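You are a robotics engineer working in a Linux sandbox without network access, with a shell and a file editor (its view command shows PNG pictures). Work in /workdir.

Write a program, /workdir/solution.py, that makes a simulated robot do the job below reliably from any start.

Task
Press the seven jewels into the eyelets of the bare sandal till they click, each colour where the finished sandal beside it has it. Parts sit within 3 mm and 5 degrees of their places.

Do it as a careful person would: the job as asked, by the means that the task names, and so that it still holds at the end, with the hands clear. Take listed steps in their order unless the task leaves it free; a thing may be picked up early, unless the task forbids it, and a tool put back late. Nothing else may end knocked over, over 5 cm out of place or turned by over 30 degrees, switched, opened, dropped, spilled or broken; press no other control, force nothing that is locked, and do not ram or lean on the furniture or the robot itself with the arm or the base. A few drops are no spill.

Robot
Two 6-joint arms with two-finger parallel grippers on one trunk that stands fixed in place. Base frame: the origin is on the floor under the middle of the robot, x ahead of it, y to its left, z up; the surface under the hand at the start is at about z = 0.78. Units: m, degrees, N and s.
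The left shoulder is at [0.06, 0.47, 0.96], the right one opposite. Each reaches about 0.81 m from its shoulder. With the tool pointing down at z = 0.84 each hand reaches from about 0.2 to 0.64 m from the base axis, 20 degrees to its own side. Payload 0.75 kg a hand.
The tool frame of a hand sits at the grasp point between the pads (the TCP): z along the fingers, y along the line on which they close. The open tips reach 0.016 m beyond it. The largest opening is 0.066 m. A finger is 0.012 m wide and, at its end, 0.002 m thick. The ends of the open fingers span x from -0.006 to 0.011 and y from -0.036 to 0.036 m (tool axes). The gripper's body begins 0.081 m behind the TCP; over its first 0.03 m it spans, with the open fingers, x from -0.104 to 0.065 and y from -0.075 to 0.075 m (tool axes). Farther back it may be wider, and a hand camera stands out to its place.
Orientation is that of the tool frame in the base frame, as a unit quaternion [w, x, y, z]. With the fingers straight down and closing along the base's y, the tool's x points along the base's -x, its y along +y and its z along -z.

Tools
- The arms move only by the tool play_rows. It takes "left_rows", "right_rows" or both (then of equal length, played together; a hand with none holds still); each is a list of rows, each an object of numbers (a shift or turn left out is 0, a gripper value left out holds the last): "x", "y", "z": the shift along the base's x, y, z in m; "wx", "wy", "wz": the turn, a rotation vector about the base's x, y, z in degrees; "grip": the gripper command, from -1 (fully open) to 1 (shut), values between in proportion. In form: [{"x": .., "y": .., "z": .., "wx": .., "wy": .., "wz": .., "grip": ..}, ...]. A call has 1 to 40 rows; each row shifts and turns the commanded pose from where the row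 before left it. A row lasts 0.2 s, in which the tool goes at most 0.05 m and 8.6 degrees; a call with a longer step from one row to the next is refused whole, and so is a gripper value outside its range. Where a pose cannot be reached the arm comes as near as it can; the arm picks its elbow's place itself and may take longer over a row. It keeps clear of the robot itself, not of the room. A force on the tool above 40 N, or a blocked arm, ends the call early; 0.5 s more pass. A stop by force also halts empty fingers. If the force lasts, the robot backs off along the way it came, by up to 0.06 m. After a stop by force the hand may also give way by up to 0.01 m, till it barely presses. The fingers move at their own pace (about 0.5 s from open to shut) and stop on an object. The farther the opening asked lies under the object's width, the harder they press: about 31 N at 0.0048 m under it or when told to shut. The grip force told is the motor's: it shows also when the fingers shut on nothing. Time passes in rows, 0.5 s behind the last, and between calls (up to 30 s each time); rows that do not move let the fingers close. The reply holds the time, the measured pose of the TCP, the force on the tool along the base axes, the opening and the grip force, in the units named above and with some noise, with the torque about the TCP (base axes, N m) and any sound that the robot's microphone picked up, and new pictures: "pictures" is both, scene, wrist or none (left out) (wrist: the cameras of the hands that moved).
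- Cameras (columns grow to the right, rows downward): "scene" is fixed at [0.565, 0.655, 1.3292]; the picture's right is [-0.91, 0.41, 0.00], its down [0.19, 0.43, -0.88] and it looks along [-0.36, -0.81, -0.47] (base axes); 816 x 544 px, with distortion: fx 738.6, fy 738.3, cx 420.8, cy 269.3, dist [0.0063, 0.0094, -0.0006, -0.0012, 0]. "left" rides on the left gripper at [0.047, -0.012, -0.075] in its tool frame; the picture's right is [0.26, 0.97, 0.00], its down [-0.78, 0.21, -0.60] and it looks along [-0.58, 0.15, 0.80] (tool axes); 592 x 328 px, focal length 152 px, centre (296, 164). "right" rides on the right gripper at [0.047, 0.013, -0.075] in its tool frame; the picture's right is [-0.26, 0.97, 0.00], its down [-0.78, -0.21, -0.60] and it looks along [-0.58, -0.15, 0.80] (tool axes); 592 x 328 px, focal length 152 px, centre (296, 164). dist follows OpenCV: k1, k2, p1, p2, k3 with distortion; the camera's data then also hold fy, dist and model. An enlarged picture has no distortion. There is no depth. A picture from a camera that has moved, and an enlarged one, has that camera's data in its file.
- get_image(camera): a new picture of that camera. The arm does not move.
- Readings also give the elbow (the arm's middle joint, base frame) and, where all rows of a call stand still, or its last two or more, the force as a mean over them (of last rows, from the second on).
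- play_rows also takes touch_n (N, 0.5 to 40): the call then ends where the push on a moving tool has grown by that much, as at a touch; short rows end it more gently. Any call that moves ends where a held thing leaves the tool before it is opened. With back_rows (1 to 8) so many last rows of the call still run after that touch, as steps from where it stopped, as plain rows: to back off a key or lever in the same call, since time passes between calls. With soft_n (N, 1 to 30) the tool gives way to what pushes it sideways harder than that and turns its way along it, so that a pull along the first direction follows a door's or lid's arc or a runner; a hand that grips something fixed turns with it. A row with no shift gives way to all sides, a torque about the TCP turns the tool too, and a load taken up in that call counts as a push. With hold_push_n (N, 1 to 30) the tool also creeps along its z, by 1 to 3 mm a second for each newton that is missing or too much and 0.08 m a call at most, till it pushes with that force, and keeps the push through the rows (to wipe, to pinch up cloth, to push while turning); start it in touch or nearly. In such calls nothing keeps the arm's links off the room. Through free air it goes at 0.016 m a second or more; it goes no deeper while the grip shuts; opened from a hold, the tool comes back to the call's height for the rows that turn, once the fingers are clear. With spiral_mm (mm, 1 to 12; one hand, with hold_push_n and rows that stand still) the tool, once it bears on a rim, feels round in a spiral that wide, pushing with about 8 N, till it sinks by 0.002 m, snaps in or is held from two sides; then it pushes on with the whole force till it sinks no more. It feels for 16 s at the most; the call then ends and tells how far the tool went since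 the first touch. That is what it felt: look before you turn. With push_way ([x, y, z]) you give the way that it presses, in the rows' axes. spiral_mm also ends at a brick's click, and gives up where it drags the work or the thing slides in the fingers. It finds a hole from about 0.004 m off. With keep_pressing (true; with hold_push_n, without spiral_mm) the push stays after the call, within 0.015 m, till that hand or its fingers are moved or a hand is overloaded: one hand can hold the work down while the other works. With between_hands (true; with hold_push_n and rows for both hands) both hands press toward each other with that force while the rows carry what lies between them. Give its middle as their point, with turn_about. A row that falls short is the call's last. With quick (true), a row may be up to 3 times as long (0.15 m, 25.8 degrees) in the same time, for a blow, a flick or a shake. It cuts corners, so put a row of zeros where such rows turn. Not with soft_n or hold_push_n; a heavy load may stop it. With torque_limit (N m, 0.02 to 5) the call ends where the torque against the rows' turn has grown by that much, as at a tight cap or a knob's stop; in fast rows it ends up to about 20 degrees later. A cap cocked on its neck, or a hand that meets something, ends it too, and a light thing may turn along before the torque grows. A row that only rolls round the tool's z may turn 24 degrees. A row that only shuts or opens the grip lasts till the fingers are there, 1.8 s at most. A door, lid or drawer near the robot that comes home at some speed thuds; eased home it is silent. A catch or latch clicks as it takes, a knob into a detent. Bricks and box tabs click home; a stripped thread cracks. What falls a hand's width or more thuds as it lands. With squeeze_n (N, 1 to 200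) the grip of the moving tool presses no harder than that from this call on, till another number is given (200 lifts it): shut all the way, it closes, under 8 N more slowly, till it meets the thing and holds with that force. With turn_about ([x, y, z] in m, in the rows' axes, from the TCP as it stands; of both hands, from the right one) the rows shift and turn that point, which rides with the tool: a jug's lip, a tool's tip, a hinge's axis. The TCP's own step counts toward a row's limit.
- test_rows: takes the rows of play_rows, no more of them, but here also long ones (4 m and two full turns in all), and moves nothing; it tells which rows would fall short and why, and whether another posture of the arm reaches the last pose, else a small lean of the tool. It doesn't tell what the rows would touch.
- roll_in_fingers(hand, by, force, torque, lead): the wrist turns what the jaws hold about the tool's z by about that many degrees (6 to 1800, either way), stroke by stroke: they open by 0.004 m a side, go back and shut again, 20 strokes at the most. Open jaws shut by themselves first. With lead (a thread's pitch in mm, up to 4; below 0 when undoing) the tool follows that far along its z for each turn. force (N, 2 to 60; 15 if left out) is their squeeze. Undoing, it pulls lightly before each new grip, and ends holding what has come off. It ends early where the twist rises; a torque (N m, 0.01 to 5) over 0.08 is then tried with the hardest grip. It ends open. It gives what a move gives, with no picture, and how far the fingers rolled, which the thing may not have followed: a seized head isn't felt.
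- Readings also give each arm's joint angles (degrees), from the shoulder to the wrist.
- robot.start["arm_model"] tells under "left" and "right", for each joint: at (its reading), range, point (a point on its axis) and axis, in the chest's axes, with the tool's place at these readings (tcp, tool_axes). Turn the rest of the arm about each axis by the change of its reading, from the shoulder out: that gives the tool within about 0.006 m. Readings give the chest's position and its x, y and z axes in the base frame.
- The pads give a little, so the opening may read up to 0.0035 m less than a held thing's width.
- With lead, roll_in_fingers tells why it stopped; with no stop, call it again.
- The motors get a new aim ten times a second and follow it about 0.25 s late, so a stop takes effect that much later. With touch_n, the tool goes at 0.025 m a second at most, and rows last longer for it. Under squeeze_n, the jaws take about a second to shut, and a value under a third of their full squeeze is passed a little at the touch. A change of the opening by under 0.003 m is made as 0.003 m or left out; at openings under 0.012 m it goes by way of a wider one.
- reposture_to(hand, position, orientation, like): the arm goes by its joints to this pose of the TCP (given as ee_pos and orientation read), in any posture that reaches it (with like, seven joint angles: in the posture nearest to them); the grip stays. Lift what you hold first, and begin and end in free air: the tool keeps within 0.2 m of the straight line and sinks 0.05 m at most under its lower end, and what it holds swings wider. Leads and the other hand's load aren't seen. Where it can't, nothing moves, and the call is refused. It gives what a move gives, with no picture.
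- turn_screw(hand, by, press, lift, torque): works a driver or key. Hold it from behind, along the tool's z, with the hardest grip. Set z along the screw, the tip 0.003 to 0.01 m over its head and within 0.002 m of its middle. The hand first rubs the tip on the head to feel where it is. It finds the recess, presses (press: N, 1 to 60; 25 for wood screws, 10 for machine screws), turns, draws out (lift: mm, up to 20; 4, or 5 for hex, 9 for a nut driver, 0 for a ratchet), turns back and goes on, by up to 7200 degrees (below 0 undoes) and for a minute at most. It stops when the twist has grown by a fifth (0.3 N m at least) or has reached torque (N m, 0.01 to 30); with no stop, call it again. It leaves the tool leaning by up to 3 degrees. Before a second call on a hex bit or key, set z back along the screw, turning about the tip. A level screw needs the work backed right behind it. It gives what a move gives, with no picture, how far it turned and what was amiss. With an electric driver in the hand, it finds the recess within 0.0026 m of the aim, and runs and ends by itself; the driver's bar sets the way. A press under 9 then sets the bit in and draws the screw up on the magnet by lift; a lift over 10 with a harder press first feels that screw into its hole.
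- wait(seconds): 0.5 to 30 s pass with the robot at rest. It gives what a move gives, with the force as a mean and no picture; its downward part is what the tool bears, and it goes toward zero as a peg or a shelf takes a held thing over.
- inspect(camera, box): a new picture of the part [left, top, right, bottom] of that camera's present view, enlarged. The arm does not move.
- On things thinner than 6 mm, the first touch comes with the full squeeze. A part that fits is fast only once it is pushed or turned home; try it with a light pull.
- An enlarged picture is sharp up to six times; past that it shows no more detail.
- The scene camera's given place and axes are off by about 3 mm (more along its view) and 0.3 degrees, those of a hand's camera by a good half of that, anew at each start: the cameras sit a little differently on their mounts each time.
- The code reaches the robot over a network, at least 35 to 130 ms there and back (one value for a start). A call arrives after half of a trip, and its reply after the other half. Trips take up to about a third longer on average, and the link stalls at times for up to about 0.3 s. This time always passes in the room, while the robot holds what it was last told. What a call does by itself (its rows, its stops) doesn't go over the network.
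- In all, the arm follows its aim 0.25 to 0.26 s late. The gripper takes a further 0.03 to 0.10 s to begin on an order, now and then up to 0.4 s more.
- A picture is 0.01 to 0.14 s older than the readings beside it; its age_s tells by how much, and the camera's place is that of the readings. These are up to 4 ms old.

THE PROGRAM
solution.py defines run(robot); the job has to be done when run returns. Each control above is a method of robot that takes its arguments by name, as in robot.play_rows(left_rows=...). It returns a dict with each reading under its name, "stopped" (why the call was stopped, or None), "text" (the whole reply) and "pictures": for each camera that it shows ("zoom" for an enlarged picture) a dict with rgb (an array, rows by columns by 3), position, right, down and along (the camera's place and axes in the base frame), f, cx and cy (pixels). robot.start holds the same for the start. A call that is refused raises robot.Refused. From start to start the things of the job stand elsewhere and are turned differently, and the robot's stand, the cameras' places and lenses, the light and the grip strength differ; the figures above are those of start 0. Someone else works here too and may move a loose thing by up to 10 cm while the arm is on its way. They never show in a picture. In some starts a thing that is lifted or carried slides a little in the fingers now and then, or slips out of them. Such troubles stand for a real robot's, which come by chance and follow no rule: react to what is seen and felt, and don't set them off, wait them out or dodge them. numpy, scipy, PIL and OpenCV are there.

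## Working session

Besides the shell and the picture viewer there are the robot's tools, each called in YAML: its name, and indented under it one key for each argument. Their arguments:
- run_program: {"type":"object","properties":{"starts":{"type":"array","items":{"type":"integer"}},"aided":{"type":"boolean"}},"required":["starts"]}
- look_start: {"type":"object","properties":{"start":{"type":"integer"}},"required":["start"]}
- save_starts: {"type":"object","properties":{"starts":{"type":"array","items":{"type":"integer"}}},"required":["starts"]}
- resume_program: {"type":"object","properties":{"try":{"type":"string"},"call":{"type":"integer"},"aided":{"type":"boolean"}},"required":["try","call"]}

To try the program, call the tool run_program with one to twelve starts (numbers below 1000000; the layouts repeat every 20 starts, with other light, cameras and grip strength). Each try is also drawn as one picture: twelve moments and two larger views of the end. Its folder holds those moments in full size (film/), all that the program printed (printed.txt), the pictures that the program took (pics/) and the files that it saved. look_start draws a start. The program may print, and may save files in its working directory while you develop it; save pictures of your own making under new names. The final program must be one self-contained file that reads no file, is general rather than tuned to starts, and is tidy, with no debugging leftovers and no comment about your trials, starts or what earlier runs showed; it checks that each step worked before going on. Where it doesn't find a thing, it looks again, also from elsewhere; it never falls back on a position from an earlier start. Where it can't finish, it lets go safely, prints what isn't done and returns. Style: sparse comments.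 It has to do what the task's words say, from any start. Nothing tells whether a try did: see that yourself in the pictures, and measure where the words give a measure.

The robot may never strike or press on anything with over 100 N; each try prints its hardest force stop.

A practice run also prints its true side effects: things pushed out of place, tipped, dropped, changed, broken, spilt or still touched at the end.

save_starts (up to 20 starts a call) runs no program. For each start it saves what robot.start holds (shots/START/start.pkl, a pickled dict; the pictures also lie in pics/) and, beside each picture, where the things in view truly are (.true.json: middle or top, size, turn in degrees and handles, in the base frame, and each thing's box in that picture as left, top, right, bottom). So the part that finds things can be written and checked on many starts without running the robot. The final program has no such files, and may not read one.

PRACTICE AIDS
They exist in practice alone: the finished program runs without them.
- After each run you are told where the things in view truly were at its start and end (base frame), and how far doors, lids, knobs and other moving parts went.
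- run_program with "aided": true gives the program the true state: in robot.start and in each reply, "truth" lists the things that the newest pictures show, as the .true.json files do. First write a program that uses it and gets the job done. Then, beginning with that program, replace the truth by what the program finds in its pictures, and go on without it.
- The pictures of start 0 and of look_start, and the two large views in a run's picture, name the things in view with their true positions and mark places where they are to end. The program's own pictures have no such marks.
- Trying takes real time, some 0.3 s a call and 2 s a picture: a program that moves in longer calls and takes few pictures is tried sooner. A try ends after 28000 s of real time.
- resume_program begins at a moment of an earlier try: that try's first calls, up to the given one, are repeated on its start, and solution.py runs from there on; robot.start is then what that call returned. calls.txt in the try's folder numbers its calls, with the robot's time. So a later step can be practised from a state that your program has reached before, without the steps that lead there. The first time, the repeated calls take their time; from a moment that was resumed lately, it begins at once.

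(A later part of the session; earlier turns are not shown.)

```bash
cd /workdir && sed -n 1100,1420p solution.py
```

```text
            miss += found.local.z * (gap - 0.9 * MM - miss @ found.local.z)
            step = self.pose.R @ miss
            step[2] = max(step[2], 0.0) if self.grounded else step[2]
            self.shift(step, pace=0.004)
            found = self.see(found.pose.p, 0.005, found.pose.z)
        return found


# ---------------------------------------------------------------- planning

# Between two hands at a wider angle than this, the grippers' bodies come too near the work.
WIDEST_PITCH = 126


def awkwardness(tool, jewel, straps):
    """Cost of a tool's pose at a jewel by its lean and by how near its body comes to things."""
    tilt, skew = angle(tool.z, -UP), abs(90 - angle(tool.R[:, 1], UP))
    body = tool(BODY)
    room = body[:, 2].min() - max(jewel.p[2], TABLE + 0.012)
    for strap in straps:
        near = np.linalg.norm((body - strap.p)[:, :2], axis=1) < 0.1
        room = min([room, *(body[near, 2] - strap.p[2] - 0.02)])
    if tilt > 46 or skew > 32 or room < 0.012:
        return np.inf
    return 0.8 * tilt + skew + max(0.0, 0.035 - room) / MM


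def cheapest(hand, options):
    """Of options (cost, tool pose, ...), the best once the arm's strain is counted in."""
    best = (np.inf,)
    for cost, tool, *more in sorted(options, key=lambda option: option[0]):
        if cost >= best[0]:
            break
        cost += hand.strain(tool)
        if cost < best[0]:
            best = (cost, tool, *more)
    return best


def tightness(tool, grasp, eye, blocks, room):
    """Cost of the fingers coming nearer to the blocks than room, in mm, and of blocks that hide the jewel."""
    sight = grasp.local.p + np.outer((0.012, 0.02, 0.03, 0.045), unit(eye - grasp.local.p))
    tips, higher, seen = (min([np.inf] + [block.clearance(tool(points)).min() for block in blocks]) / MM
                          for points in (*finger_points(grasp.opening), sight))
    touching = tips < 0.5 or higher < -1.5
    return 10 * max(0, room - tips) + 8 * max(0, room - 2 - higher) + 60 * touching + 5 * max(0, 3 - seen)


def ways_to_grasp(jewel):
    """Part, cost and tool orientation. At pitch 0 the fingers come along the jewel's axis from the stone's side.

    Only a grasp from the side at the pin lets the other hand take the cup; the others serve to lay the jewel anew."""
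    frame, tippy = frame_along(jewel.z, UP), 110 < angle(jewel.z, UP) < 165
    for spin in range(0, 360, 10):
        for pitch in range(88, 181, 7):
            cost = max(0.8 * (pitch - 102), 1.2 * (102 - pitch)) if pitch < WIDEST_PITCH else 1.5 * pitch - 100
            yield PIN, cost + 70 * tippy, frame @ about(UP, spin) @ about(LEFT, pitch - 180)
        for pitch in range(-138, 139, 6):
            cost = 70 + 3 * max(0, abs(abs(pitch) - 90) - 42) + 5 * (pitch < 0)
            yield CUP, cost, frame @ about(UP, spin) @ about(LEFT, pitch - 180)
        for tilt in (-15, 0, 15):
            R = about(UP, spin) @ about(LEFT, tilt) @ DOWN
            skew = np.arcsin(min(abs(jewel.z @ R[:, 1]), 1))
            if skew > 0.25:
                yield CUP, 90 + 20 * np.sin(2 * skew), R


def variants(part):
    """Cost, play and shift in mm, for the plain grasp and for those in tight places."""
    if part == PIN:
        return [(0, 10, 0 * LEFT), (4, 6, 0 * LEFT), (8, 6, 1.5 * LEFT), (8, 6, -1.5 * LEFT)]
    return [(0, 8, 0 * AHEAD)] + [(5 + 2 * abs(x), 5.5, x * AHEAD) for x in (0, 3, -3)]


def plan_grasp(hand, jewel, parts, blocks, straps, tried):
    """Cost, tool pose and grasp; after each miss the fingers get more room and come another way."""
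    options = []
    blocks = [block for block in blocks if block.beside(jewel.p) < 0.06]
    for part, cost, R in ways_to_grasp(jewel):
        if part not in parts or R[2, 2] > -0.68 or abs(R[2, 1]) > 0.54:
            continue
        cost += sum(25 * (part == used) * (1 + (angle(R[:, 0], x) < 40)) for used, x in tried)
        for extra, play, shift in variants(part):
            plain = Grasp(part, jewel.z @ R, play * MM, shift * MM)
            tips = plain.tool(jewel, R)(finger_points(plain.opening)[0])
            lift = max(0.0, lowest(jewel) + 0.8 * MM - tips[:, 2].min())
            grasp = Grasp(part, jewel.z @ R, play * MM, shift * MM - lift * R[2])
            tool = grasp.tool(jewel, R)
            tight = tightness(tool, grasp, hand.mount.p, blocks, 3.5 + 1.5 * min(len(tried), 3))
            if lift < 3.5 * MM:
                options.append((cost + extra + tight + 4 * lift / MM + awkwardness(tool, jewel, straps), tool, grasp))
            if tight == 0:
                break
    return cheapest(hand, options)


def plan_laying(hand, spot, straps):
    """Cost and tool pose for laying the held jewel on its side, as flat as the hand's body allows."""
    across = LEFT if abs(hand.held.z[1]) < 0.25 else cross(hand.held.z, UP)
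    held = Pose(frame_along(hand.held.z, across) @ about(UP, 90), hand.held.p)
    outward = unit((spot - hand.chain.shoulder) * [1, 1, 0])
    options = []
    for yaw, tilt, spin in itertools.product(range(0, 360, 20), range(0, 181, 5), (0, 180)):
        jewel = Pose(about(UP, yaw) @ about(LEFT, tilt) @ about(UP, spin), spot)
        tool = jewel * held.inv()
        if tool.z[2] < -0.68:
            cost = 2 * abs(tilt - 90) + 4 * max(0, abs(tilt - 90) - 12) - 25 * tool.z @ outward
            options.append((cost + awkwardness(tool, jewel, straps), tool))
    return cheapest(hand, options)


def free_spots(views, hands, straps):
    """Yields places for a jewel with nothing round them, well on the table and within reach, the best first."""
    pixel, size = 2.5 * MM, (72, 240)
    corner = np.array([straps[0].p[0] - 0.04, -0.45])
    x, y = corner[:, None, None] + pixel * (np.mgrid[:size[1], :size[0]][::-1] + 0.5)
    costs = [np.ones_like(x)]
    for view in views:
        rgb, hidden = view.plan(TABLE + 0.006, corner, pixel / 2, (2 * size[0], 2 * size[1]))
        edges = np.where(hidden, 1, np.max(edge_sectors(rgb, hidden), axis=0)).astype(np.float32)
        edges = cv2.resize(edges ** 2, size, interpolation=cv2.INTER_AREA)
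        costs.append(cv2.GaussianBlur(edges, (0, 0), 0.022 / pixel))
    cost = np.min(costs, axis=0) + 1.5 * np.maximum(0, straps[0].p[0] + 0.04 - x)
    for hand in hands:
        far = np.hypot(x - hand.chain.shoulder[0], y - hand.chain.shoulder[1])
        cost += 0.3 * np.maximum(0, far - 0.48) + 3 * np.maximum(0, far - 0.62)
    for strap in straps:
        cost += np.hypot(x - strap.p[0], y - strap.p[1]) < 0.15
    for _ in range(12):
        best = np.unravel_index(cost.argmin(), cost.shape)
        yield np.array([x[best], y[best], TABLE + 0.008])
        cost[np.hypot(x - x[best], y - y[best]) < 0.04] = np.inf


def chroma(tone):
    """A stone's colour, whatever its brightness and however much glare pales it."""
    light = np.log(np.asarray(tone) + 15)
    light -= light.mean()
    return light / np.hypot(norm(light), 0.3)


# ---------------------------------------------------------------- the job

PATIENCE, MOST_PRESSINGS = 40, 2
SEARCH_STEPS = [(0, 0), (0.09, 0), (0, -0.12), (0, 0.12), (-0.07, 0),
                (0.09, -0.12), (0.09, 0.12), (0, 0.24), (0, -0.24)]
# A jewel between the fingers seems farther from the camera than it is, by this share.
LOOKS_FARTHER = 0.015
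# Where a set jewel lies in the tool's frame when the fingertips stand on its stone.
ASTRIDE = Pose(DOWN, (PAD + MM, 0, TIP + TOP - 0.6 * MM))


class Job:
    """The right hand lifts a jewel by its pin; the left takes it over by the cup and presses it in."""

    def __init__(self, robot):
        self.robot = robot
        self.sounds = []
        self.left, self.right = Hand(robot, "left", self.sounds), Hand(robot, "right", self.sounds)
        self.strap = self.sample = self.board = self.tones = None
        self.filled, self.clicked = list(NONE_SET), list(NONE_SET)
        self.pressings, self.miscoloured = [0] * len(EYELETS), []
        self.fast = self.fumbles = self.latest = 0
        self.reviewed, self.in_doubt = False, False
        self.views, self.misses, self.blanks = [], [], []

    @property
    def straps(self):
        return [self.strap, self.sample]

    # ------------------------------------------------------------ sandals

    def strap_view(self, strap, radius):
        view = self.left.look(strap.p, radius)
        if self.left.held is not None:
            cup = np.vstack([circle((0, 0, z), 8 * MM, 12)[0] for z in (-HALF_CUP, TOP)])
            view.plain = copy.copy(view)
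            view.hidden = view.hidden.copy()
            view.hide((view.tool * self.left.held)(cup))
        return view

    def seek_strap(self, filled, near):
        """Looks from one place after another for a strap that has just these places filled."""
        hand = self.left
        height = 0.24 if hand.held is None else 0.13
        for step in SEARCH_STEPS:
            place = np.r_[near[:2] + step, TABLE + STRAP_HEIGHT]
            with contextlib.suppress(Failed):
                hand.travel(hand.over(place, height))
                wide = hand.look(place, 0.13)
                for guess in strap_guesses(wide, place, 0.2):
                    strap = self.confirm_strap(wide, guess, filled)
                    if strap:
                        return strap
        raise NotFound("a sandal is not to be found")

    def confirm_strap(self, wide, guess, filled):
        toe = toe_ahead(wide, guess)
        if abs(toe) < 0.2:
            return None
        guess = guess * Pose(about(UP, 180 * (toe < 0)))
        view = self.strap_view(guess, 0.06)
        strap, fit = fit_strap(view, guess, filled, 0.012, 0.07)
        if fit < 0.52 or not view.sees(view.project(strap(EYELETS))).all() or angle(strap.z, UP) > 14:
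            return None
        if self.tones is not None and norm((strap.p - self.sample.p)[:2]) < 0.05:
            return None
        unlike = sum(bare == full for bare, full in zip(bare_eyelets(view, strap), filled))
        return self.left.plumb(view, strap) if unlike <= 1 else None

    def study_sandals(self):
        self.strap = self.seek_strap(NONE_SET, np.array([0.4, 0.17]))
        self.sample = self.seek_strap(ALL_SET, self.strap.p + 0.08 * AHEAD)
        self.tones = stone_tones(self.left.look(self.sample.p, 0.05), self.sample)
        self.board = level(self.sample) * SAMPLE_ON_BOARD.inv()
        self.left.travel(self.left.rest)

    def track_strap(self, within):
        """Measures the strap anew, and with it the jewel in the hand."""
        hand = self.left
        view = self.strap_view(self.strap, 0.04 + within / 2)
        strap, fit = fit_strap(view, self.strap, self.filled, within, 0.05 if within > 0.01 else 0.025)
        if within < 0.01:
            fit = support(view, lambda eye: joined(strap_parts(self.filled, eye)), strap, least=0.08)
        if fit < 0.5 or angle(strap.z, UP) > 14:
            return False
        if hand.held is not None:
            # An eyelet behind the jewel would falsify its distance, so that is kept.
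            jewel = Jewel(view.plain, view.tool * hand.held, 0.0002, 0.01, (1.0, 0.6, 0.4, 0.4))
            if jewel.fit > 0.4:
                hand.held = view.tool.inv() * jewel.pose
        self.strap = hand.plumb(view, strap) if within > 0.01 and fit > 0.7 else strap
        return True

    # ------------------------------------------------------------ loose jewels

    def seek_jewels(self):
        """Yields the loose jewels in sight, for one place to look from after another."""
        rack = self.board(RACK.pose.p)[:2]
        places = [np.array([x, y]) for x in (0.34, 0.48, 0.6) for y in np.arange(-0.5, 0.55, 0.17)]
        places.sort(key=lambda place: norm(place - rack))
        self.views = []
        for place in [rack + (0, -0.02), rack + (0.08, -0.05), rack + (0.03, 0.06)] + places:
            place = np.r_[place, TABLE + 0.015]
            hand, other = (self.right, self.left) if place[1] < 0.06 else (self.left, self.right)
            try:
                self.withdraw(other)
                hand.open_to(FULL_OPENING)
                hand.travel(hand.over(place, 0.25))
            except Failed:
                continue
            view = hand.look(place, 0.11)
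            self.views.append(view)
            board, fit = fit_board(view, level(self.board), 0.11, 10, 0.05)
            if fit > 0.62:
                self.board = hand.plumb(view, board) if fit > 0.85 else board
            yield view, self.loose_jewels(view, place)

    def loose_jewels(self, view, place):
        jewels = []
        for spot in jewel_spots(view, place, 0.22, 12):
            if all(norm(spot[:2] - jewel.p[:2]) > 0.017 for jewel in jewels):
                jewel = find_jewel(view, spot, 0.012)
                if jewel and jewel.score > 0.48 and self.is_loose(jewel):
                    pixel = view.project(jewel.pose.p)
                    if view.sees(pixel, 6):
                        jewels.append(Pose(settled(jewel.pose).R, view.on_level(pixel, TABLE + 0.018)))
        return jewels

    def is_loose(self, jewel):
        """Tells loose jewels from set ones and from eyelets, which look like jewels seen end-on."""
        sight = jewel.pose.p - jewel.eye
        above = jewel.eye + sight * (TABLE + STRAP_HEIGHT - jewel.eye[2]) / sight[2]
        on_strap, on_sample = (norm((above - strap.p)[:2]) < 0.062 for strap in self.straps)
        on_strap |= norm(sight) < 0.2 and jewel.pose.p[2] > TABLE + STRAP_HEIGHT - 0.012
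        toppled = max(abs(jewel.pose.z[2]), abs(jewel.pose.z @ unit(sight))) < 0.7 and jewel.score > 0.68
        return not on_sample and (toppled or not on_strap)

    def sandals(self):
        """The sandals' frames as the right hand finds them, by way of the board."""
        sample = self.board * SAMPLE_ON_BOARD
        if norm(sample.p - self.sample.p) > 0.04:
            return [level(strap) for strap in self.straps]
        return [sample * level(self.sample).inv() * level(self.strap), sample]

    def plan(self, hand, jewel, eye, neighbours):
        blocks = [block.placed(self.board) for block in (TABLE_TOP, BOARD, RACK)]
        blocks += [block.placed(strap) for block in SANDAL for strap in self.sandals()]
        blocks = blocks_round(jewel, eye, blocks)
        blocks += [Block(Pose(p=jewel.p + d + 0.008 * UP), (0.011, 0.011), 0.011) for d in neighbours]
        tried = [(part, x) for place, part, x in self.misses if norm((place - jewel.p)[:2]) < 0.025]
        return plan_grasp(hand, jewel, (PIN, CUP) if hand is self.right else (CUP,), blocks, self.straps, tried)

    def fetch(self):
        """Takes up the easiest jewel; first those close to the sandal, as a knock on it loosens the set ones."""
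        for view, jewels in self.seek_jewels():
            choices = []
            for jewel in jewels:
                neighbours = [other.p - jewel.p for other in jewels if 0 < norm(other.p - jewel.p) < 0.06]
                places = [place for place, _, _ in self.misses] + 2 * self.blanks
                failures = sum(norm((place - jewel.p)[:2]) < 0.025 for place in places)
                from_sandal = min(block.placed(self.sandals()[0]).beside(jewel.p) for block in SANDAL)
                urgent = failures < 3 and from_sandal < 0.035
                for hand in (self.right, self.left):
                    cost = self.plan(hand, jewel, view.pose.p, neighbours)[0] + 40 * failures + 60 * (hand is self.left)
                    cost -= 300 * urgent
                    if cost < np.inf and failures < 6:
                        choices.append((cost, hand, jewel, neighbours))
                        if cost < 130:
                            break
            if choices:
                return self.pick(*min(choices, key=lambda choice: choice[0])[1:])
        self.in_doubt = True
        del self.misses[::2], self.blanks[::2]
        raise NotFound("no more jewels are to be found")

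    def look_closely(self, hand, place):
        hand.open_to(FULL_OPENING)
        for distance, slant in ((0.11, 0.36), (0.13, 0.05)):
            hand.travel(hand.over(place, distance, slant))
            with contextlib.suppress(Failed):
```

```bash
cd /workdir && sed -n 1420,1700p solution.py
```

```text
            with contextlib.suppress(Failed):
                found = hand.see(place, 0.028)
                if self.is_loose(found):
                    return found
        self.blanks.append(place)
        raise Failed("no loose jewel lies there")

    def pick(self, hand, jewel, neighbours):
        self.withdraw(self.left if hand is self.right else self.right)
        self.misses.append([jewel.p, None, UP])
        found = self.look_closely(hand, jewel.p)
        jewel = settled(found.pose)
        board, fit = fit_board(hand.look(jewel.p, 0.1), level(self.board), 0.015, 2, 0.01)
        if fit > 0.62:
            self.board = board
        for leeway in (13, 18, 25):
            cost, *plan = self.plan(hand, jewel, found.eye, neighbours)
            if cost == np.inf:
                raise Failed("the jewel is out of reach")
            tool, grasp = plan
            self.misses[-1][1:] = grasp.part, tool.R[:, 0]
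            hand.move(grasp.tool(jewel, tool.R, 0.09))
            near = hand.approach(jewel, grasp, tool.R)
            if angle(settled(near).z, jewel.z) < leeway:
                break
            jewel, self.misses[-1][1] = Pose(settled(near).R, jewel.p), None
            hand.shift(-0.05 * hand.pose.z)
        else:
            raise Failed("it is not clear how the jewel lies")
        hand.take(near, grasp, tool.R)
        hand.shift(0.012 * UP, pace=0.006)
        hand.shift(0.015 * UP)
        if not hand.holds(grasp.part):
            raise Failed("the jewel slipped out")
        self.misses.pop()
        self.fumbles = 0

    def lay(self, hand):
        """Lays the held jewel on its side where the right hand can take it by the pin."""
        with contextlib.suppress(Failed):
            hand.see_held()
        for spot in free_spots(self.views, {hand, self.right}, self.straps):
            cost, *plan = plan_laying(hand, spot, self.straps)
            if cost < np.inf:
                break
        else:
            raise Failed("there is no way to lay the jewel down")
        self.withdraw(self.left if hand is self.right else self.right)
        hand.travel(plan[0].shifted(0.035 * UP))
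        hand.touch_down(plan[0])
        hand.open_to(0.024)
        hand.play([], rest=3)
        hand.shift(0.02 * UP - 0.02 * hand.pose.z, pace=0.012)

    def hand_over(self):
        giver, taker = self.right, self.left
        self.fumbles += 1
        held = giver.see_held().local
        lean = angle(held.z, -UP) / 2
        if not 35 < lean < WIDEST_PITCH / 2:
            return self.lay(giver)
        drop = 0.075 * np.sin(np.radians(lean)) - 0.094 * np.cos(np.radians(lean))
        place = np.array([np.clip(self.strap.p[0] + 0.05, 0.36, 0.48), np.clip(self.strap.p[1] - 0.16, -0.04, 0.03),
                          TABLE + 0.13 + max(drop, 0.0)])
        R = about(AHEAD, lean) @ about(UP, -90) @ DOWN
        R = turn_onto(R @ held.z, about(AHEAD, -lean) @ UP) @ R
        self.withdraw(taker)
        giver.travel(Pose(R, place - R @ held.p))
        jewel, R = giver.see_held().pose, about(AHEAD, -lean) @ DOWN
        if angle(jewel.z, -R[:, 2]) > 12:
            raise Failed("the jewel has turned in the fingers")
        # The taker first comes aslant, as the jewel's lean does not show end-on.
        grasp, aslant = (Grasp(CUP, about(LEFT, tilt) @ -UP, 12 * MM) for tilt in (0, 18))
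        taker.open_to(FULL_OPENING)
        taker.move(grasp.tool(jewel, R, 0.085).shifted(0.03 * R[:, 0]))
        jewel = Pose(jewel.R, taker.see(jewel.p, 0.035, jewel.z).pose.p)
        seen = taker.approach(jewel, aslant, R)
        taker.take(seen if angle(seen.z, jewel.z) < 20 else Pose(jewel.R, seen.p), grasp, R)
        giver.open_to(0.016)
        giver.shift(-0.05 * giver.pose.z, pace=0.02)
        self.withdraw(giver)

    # ------------------------------------------------------------ setting

    def eyelets_like(self, tone):
        """The places where the sample has a stone of this tone, the likest first."""
        gaps = np.array([norm(chroma(tone) - chroma(other)) for other in self.tones])
        return [k for k in np.argsort(gaps) if norm(chroma(self.tones[k]) - chroma(self.tones[gaps.argmin()])) < 0.45]

    def above(self, k, local, height):
        """Tool pose that holds the local pose that high over its seat, the fingers closing along the sandal."""
        R = self.strap.R @ DOWN
        R = R if R[0, 0] < 0 else R @ about(UP, 180)
        R = turn_onto(R @ local.z, self.strap.z) @ R
        return Pose(R, self.strap(EYELETS[k] + SEAT + height * UP) - R @ local.p)

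    def offset(self, k):
        return self.strap.inv()(self.left.pose((self.left.held or ASTRIDE).p)) - EYELETS[k] - SEAT

    def come_over(self, k, local, height=0.06):
        hand = self.left
        self.withdraw(self.right)
        hand.travel(self.above(k, local, height))
        if not self.track_strap(0.025):
            self.strap = self.seek_strap(self.filled, self.strap.p)
            hand.travel(self.above(k, local, height))
            if not self.track_strap(0.025):
                raise Failed("the sandal is not where it was")

    def close_in(self, k, height, within):
        self.left.move(self.above(k, self.left.held or ASTRIDE, height), pace=0.015 if height > 0.012 else 0.005)
        if not self.track_strap(within):
            raise Failed("the sandal is not where it was")

    def line_up(self, k, height):
        """Hovers that high till it is right over the seat, then comes down on it."""
        for leeway in np.arange(0.6, 1.5, 0.1):
            self.close_in(k, height, 0.005)
            if norm(self.offset(k)[:2]) < leeway * MM:
                break
        self.close_in(k, 0.0, 0.008)
        offset = self.offset(k)
        if offset[2] > 4.8 * MM or norm(offset[:2]) > 2.5 * MM:
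            raise Failed("the hand came down beside the eyelet")

    def set_jewel(self):
        hand = self.left
        jewel = hand.see_held()
        free = [] if jewel.tone is None else [k for k in self.eyelets_like(jewel.tone) if not self.filled[k]]
        if not free or angle(hand.held.z, -UP) > 20:
            self.in_doubt = not free
            return self.lay(hand)
        k = free[0]
        self.come_over(k, hand.held)
        hand.see_held()
        hand.held = hand.held.shifted(LOOKS_FARTHER * (hand.mount.p - hand.held.p))
        self.close_in(k, PIN_LENGTH + 0.018, 0.008)
        self.reviewed, self.in_doubt = False, True
        self.line_up(k, PIN_LENGTH + 0.004)
        self.press(k, (5, 9, 12, 15))
        hand.open_to(0.025)
        self.filled[k], self.pressings[k] = True, 0
        self.lift_off(k)

    def press(self, k, forces):
        self.left.press(forces)
        self.clicked[k], self.latest = "snap" in self.sounds, k

    def lift_off(self, k):
        self.left.shift(0.03 * self.strap.z, pace=0.015)
        self.in_doubt = not self.clicked[k]

    def count_clicks(self):
        """A pop does not tell which jewel came loose, so all are suspect till as many have clicked again."""
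        self.fast = max(0, self.fast + self.sounds.count("snap") - self.sounds.count("pop"))
        if "pop" in self.sounds:
            print("A jewel has come loose again.")
            self.reviewed, self.in_doubt = False, True
        self.sounds.clear()
        if self.fast < sum(self.clicked):
            self.clicked, self.pressings = list(NONE_SET), [0] * len(EYELETS)
        elif self.fast == sum(self.filled) and not self.in_doubt:
            self.clicked = list(self.filled)

    def press_with_tips(self, k):
        """Presses with the fingertips astride the stone's top, where they cannot slip off."""
        hand = self.left
        self.pressings[k] += 1
        self.reviewed, self.in_doubt = False, True
        hand.open_to(0.01)
        self.come_over(k, ASTRIDE, 0.045)
        self.close_in(k, 0.015, 0.008)
        self.line_up(k, 0.006)
        self.press(k, range(5, 10 + 8 * self.pressings[k], 4))
        self.lift_off(k)

    def pull_out(self, k):
        hand = self.left
        grasp = Grasp(CUP, -UP, 9 * MM)
        self.reviewed, self.in_doubt = False, True
        hand.open_to(FULL_OPENING)
        self.come_over(k, grasp.local)
        jewel, R = hand.see(self.strap(EYELETS[k] + SEAT), 0.006, self.strap.z).pose, hand.pose.R
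        hand.take(hand.approach(jewel, grasp, R), grasp, R)
        self.filled[k] = self.clicked[k] = False
        self.miscoloured = []
        hand.shift(0.02 * self.strap.z, pace=0.004)

    def review(self):
        """Looks which eyelets hold a jewel, and whether each stands upright and has the sample's colour."""
        hand = self.left
        hand.open_to(FULL_OPENING)
        self.come_over(0, Pose(DOWN, (0.03, 0, TIP)), 0.07)
        view = hand.look(self.strap.p, 0.05)
        for k, bare in enumerate(bare_eyelets(view, self.strap)):
            jewel = Jewel(view, self.strap * Pose(p=EYELETS[k] + SEAT), 0.002, 0.15)
            self.filled[k] = not bare and jewel.fit > 0.45 and angle(jewel.pose.z, self.strap.z) < 25
            self.clicked[k] = self.clicked[k] and self.filled[k]
        tones = stone_tones(view, self.strap)
        self.miscoloured = [k for k, tone in enumerate(tones) if self.filled[k] and k not in self.eyelets_like(tone)]
        if self.fast > sum(self.filled):
            self.fast = sum(self.clicked)
        self.reviewed, self.in_doubt = True, False

    # ------------------------------------------------------------ course of the work

    def withdraw(self, hand):
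        if norm(hand.pose.p - hand.rest.p) > 0.03:
            hand.travel(hand.rest)

    def back_off(self):
        """After a step that did not work: the hands go back the way they came, keeping what they hold."""
        for hand in (self.left, self.right):
            with contextlib.suppress(Failed, self.robot.Refused):
                if not hand.loaded:
                    hand.held = None
                if norm(hand.pose.p - hand.rest.p) > 0.03 and (hand.held is None or hand.pose.p[2] < TABLE + 0.1):
                    hand.shift(-0.04 * hand.pose.z, pace=0.015)

    def step(self):
        unfastened = [k for k in range(len(EYELETS)) if self.filled[k] and not self.clicked[k]]
        unfastened.sort(key=lambda k: (self.pressings[k], k != self.latest))
        for hand in (self.left, self.right):
            if not hand.loaded:
                hand.held = None
        if self.tones is None:
            self.study_sandals()
        elif self.left.holds(CUP):
            self.set_jewel()
        elif self.right.holds(PIN) and self.fumbles < 3:
            self.hand_over()
        elif self.right.held is not None:
            self.lay(self.right)
        elif self.in_doubt or (all(self.clicked) and not self.reviewed):
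            self.review()
        elif self.miscoloured:
            self.pull_out(self.miscoloured[0])
        elif not unfastened:
            self.fetch()
        elif self.pressings[unfastened[0]] < MOST_PRESSINGS:
            self.press_with_tips(unfastened[0])
        else:
            self.pull_out(unfastened[0])

    def work(self):
        for hand in (self.left, self.right):
            hand.calibrate()
        patience, best, trouble = PATIENCE, 0, "the steps do not lead on"
        while patience > 0 and not (all(self.clicked) and self.reviewed and not self.miscoloured):
            patience -= 1
            try:
                self.step()
            except (Failed, self.robot.Refused) as failure:
                trouble = failure
                print(f"A step did not work: {failure}.")
                patience -= 10 if isinstance(failure, NotFound) else 1
                self.back_off()
            self.count_clicks()
            if sum(self.clicked) > best:
                patience, best = PATIENCE, sum(self.clicked)
        self.finish(trouble)

    def finish(self, trouble):
        for hand in (self.left, self.right):
            for _ in range(3):
                with contextlib.suppress(Failed, self.robot.Refused):
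                    if hand.loaded:
                        self.lay(hand)
            with contextlib.suppress(Failed, self.robot.Refused):
                self.withdraw(hand)
        lacking = ", ".join(name for k, name in enumerate(PLACES) if not self.clicked[k] or k in self.miscoloured)
        if lacking:
            print(f"Not done: no jewel of the right colour has clicked into these eyelets: {lacking}; {trouble}.")
        elif not self.reviewed:
            print(f"All seven jewels have clicked in, but the last look at them is not done; {trouble}.")
        else:
            print("All seven jewels have clicked in and match the sample.")


def run(robot):
    Job(robot).work()
```

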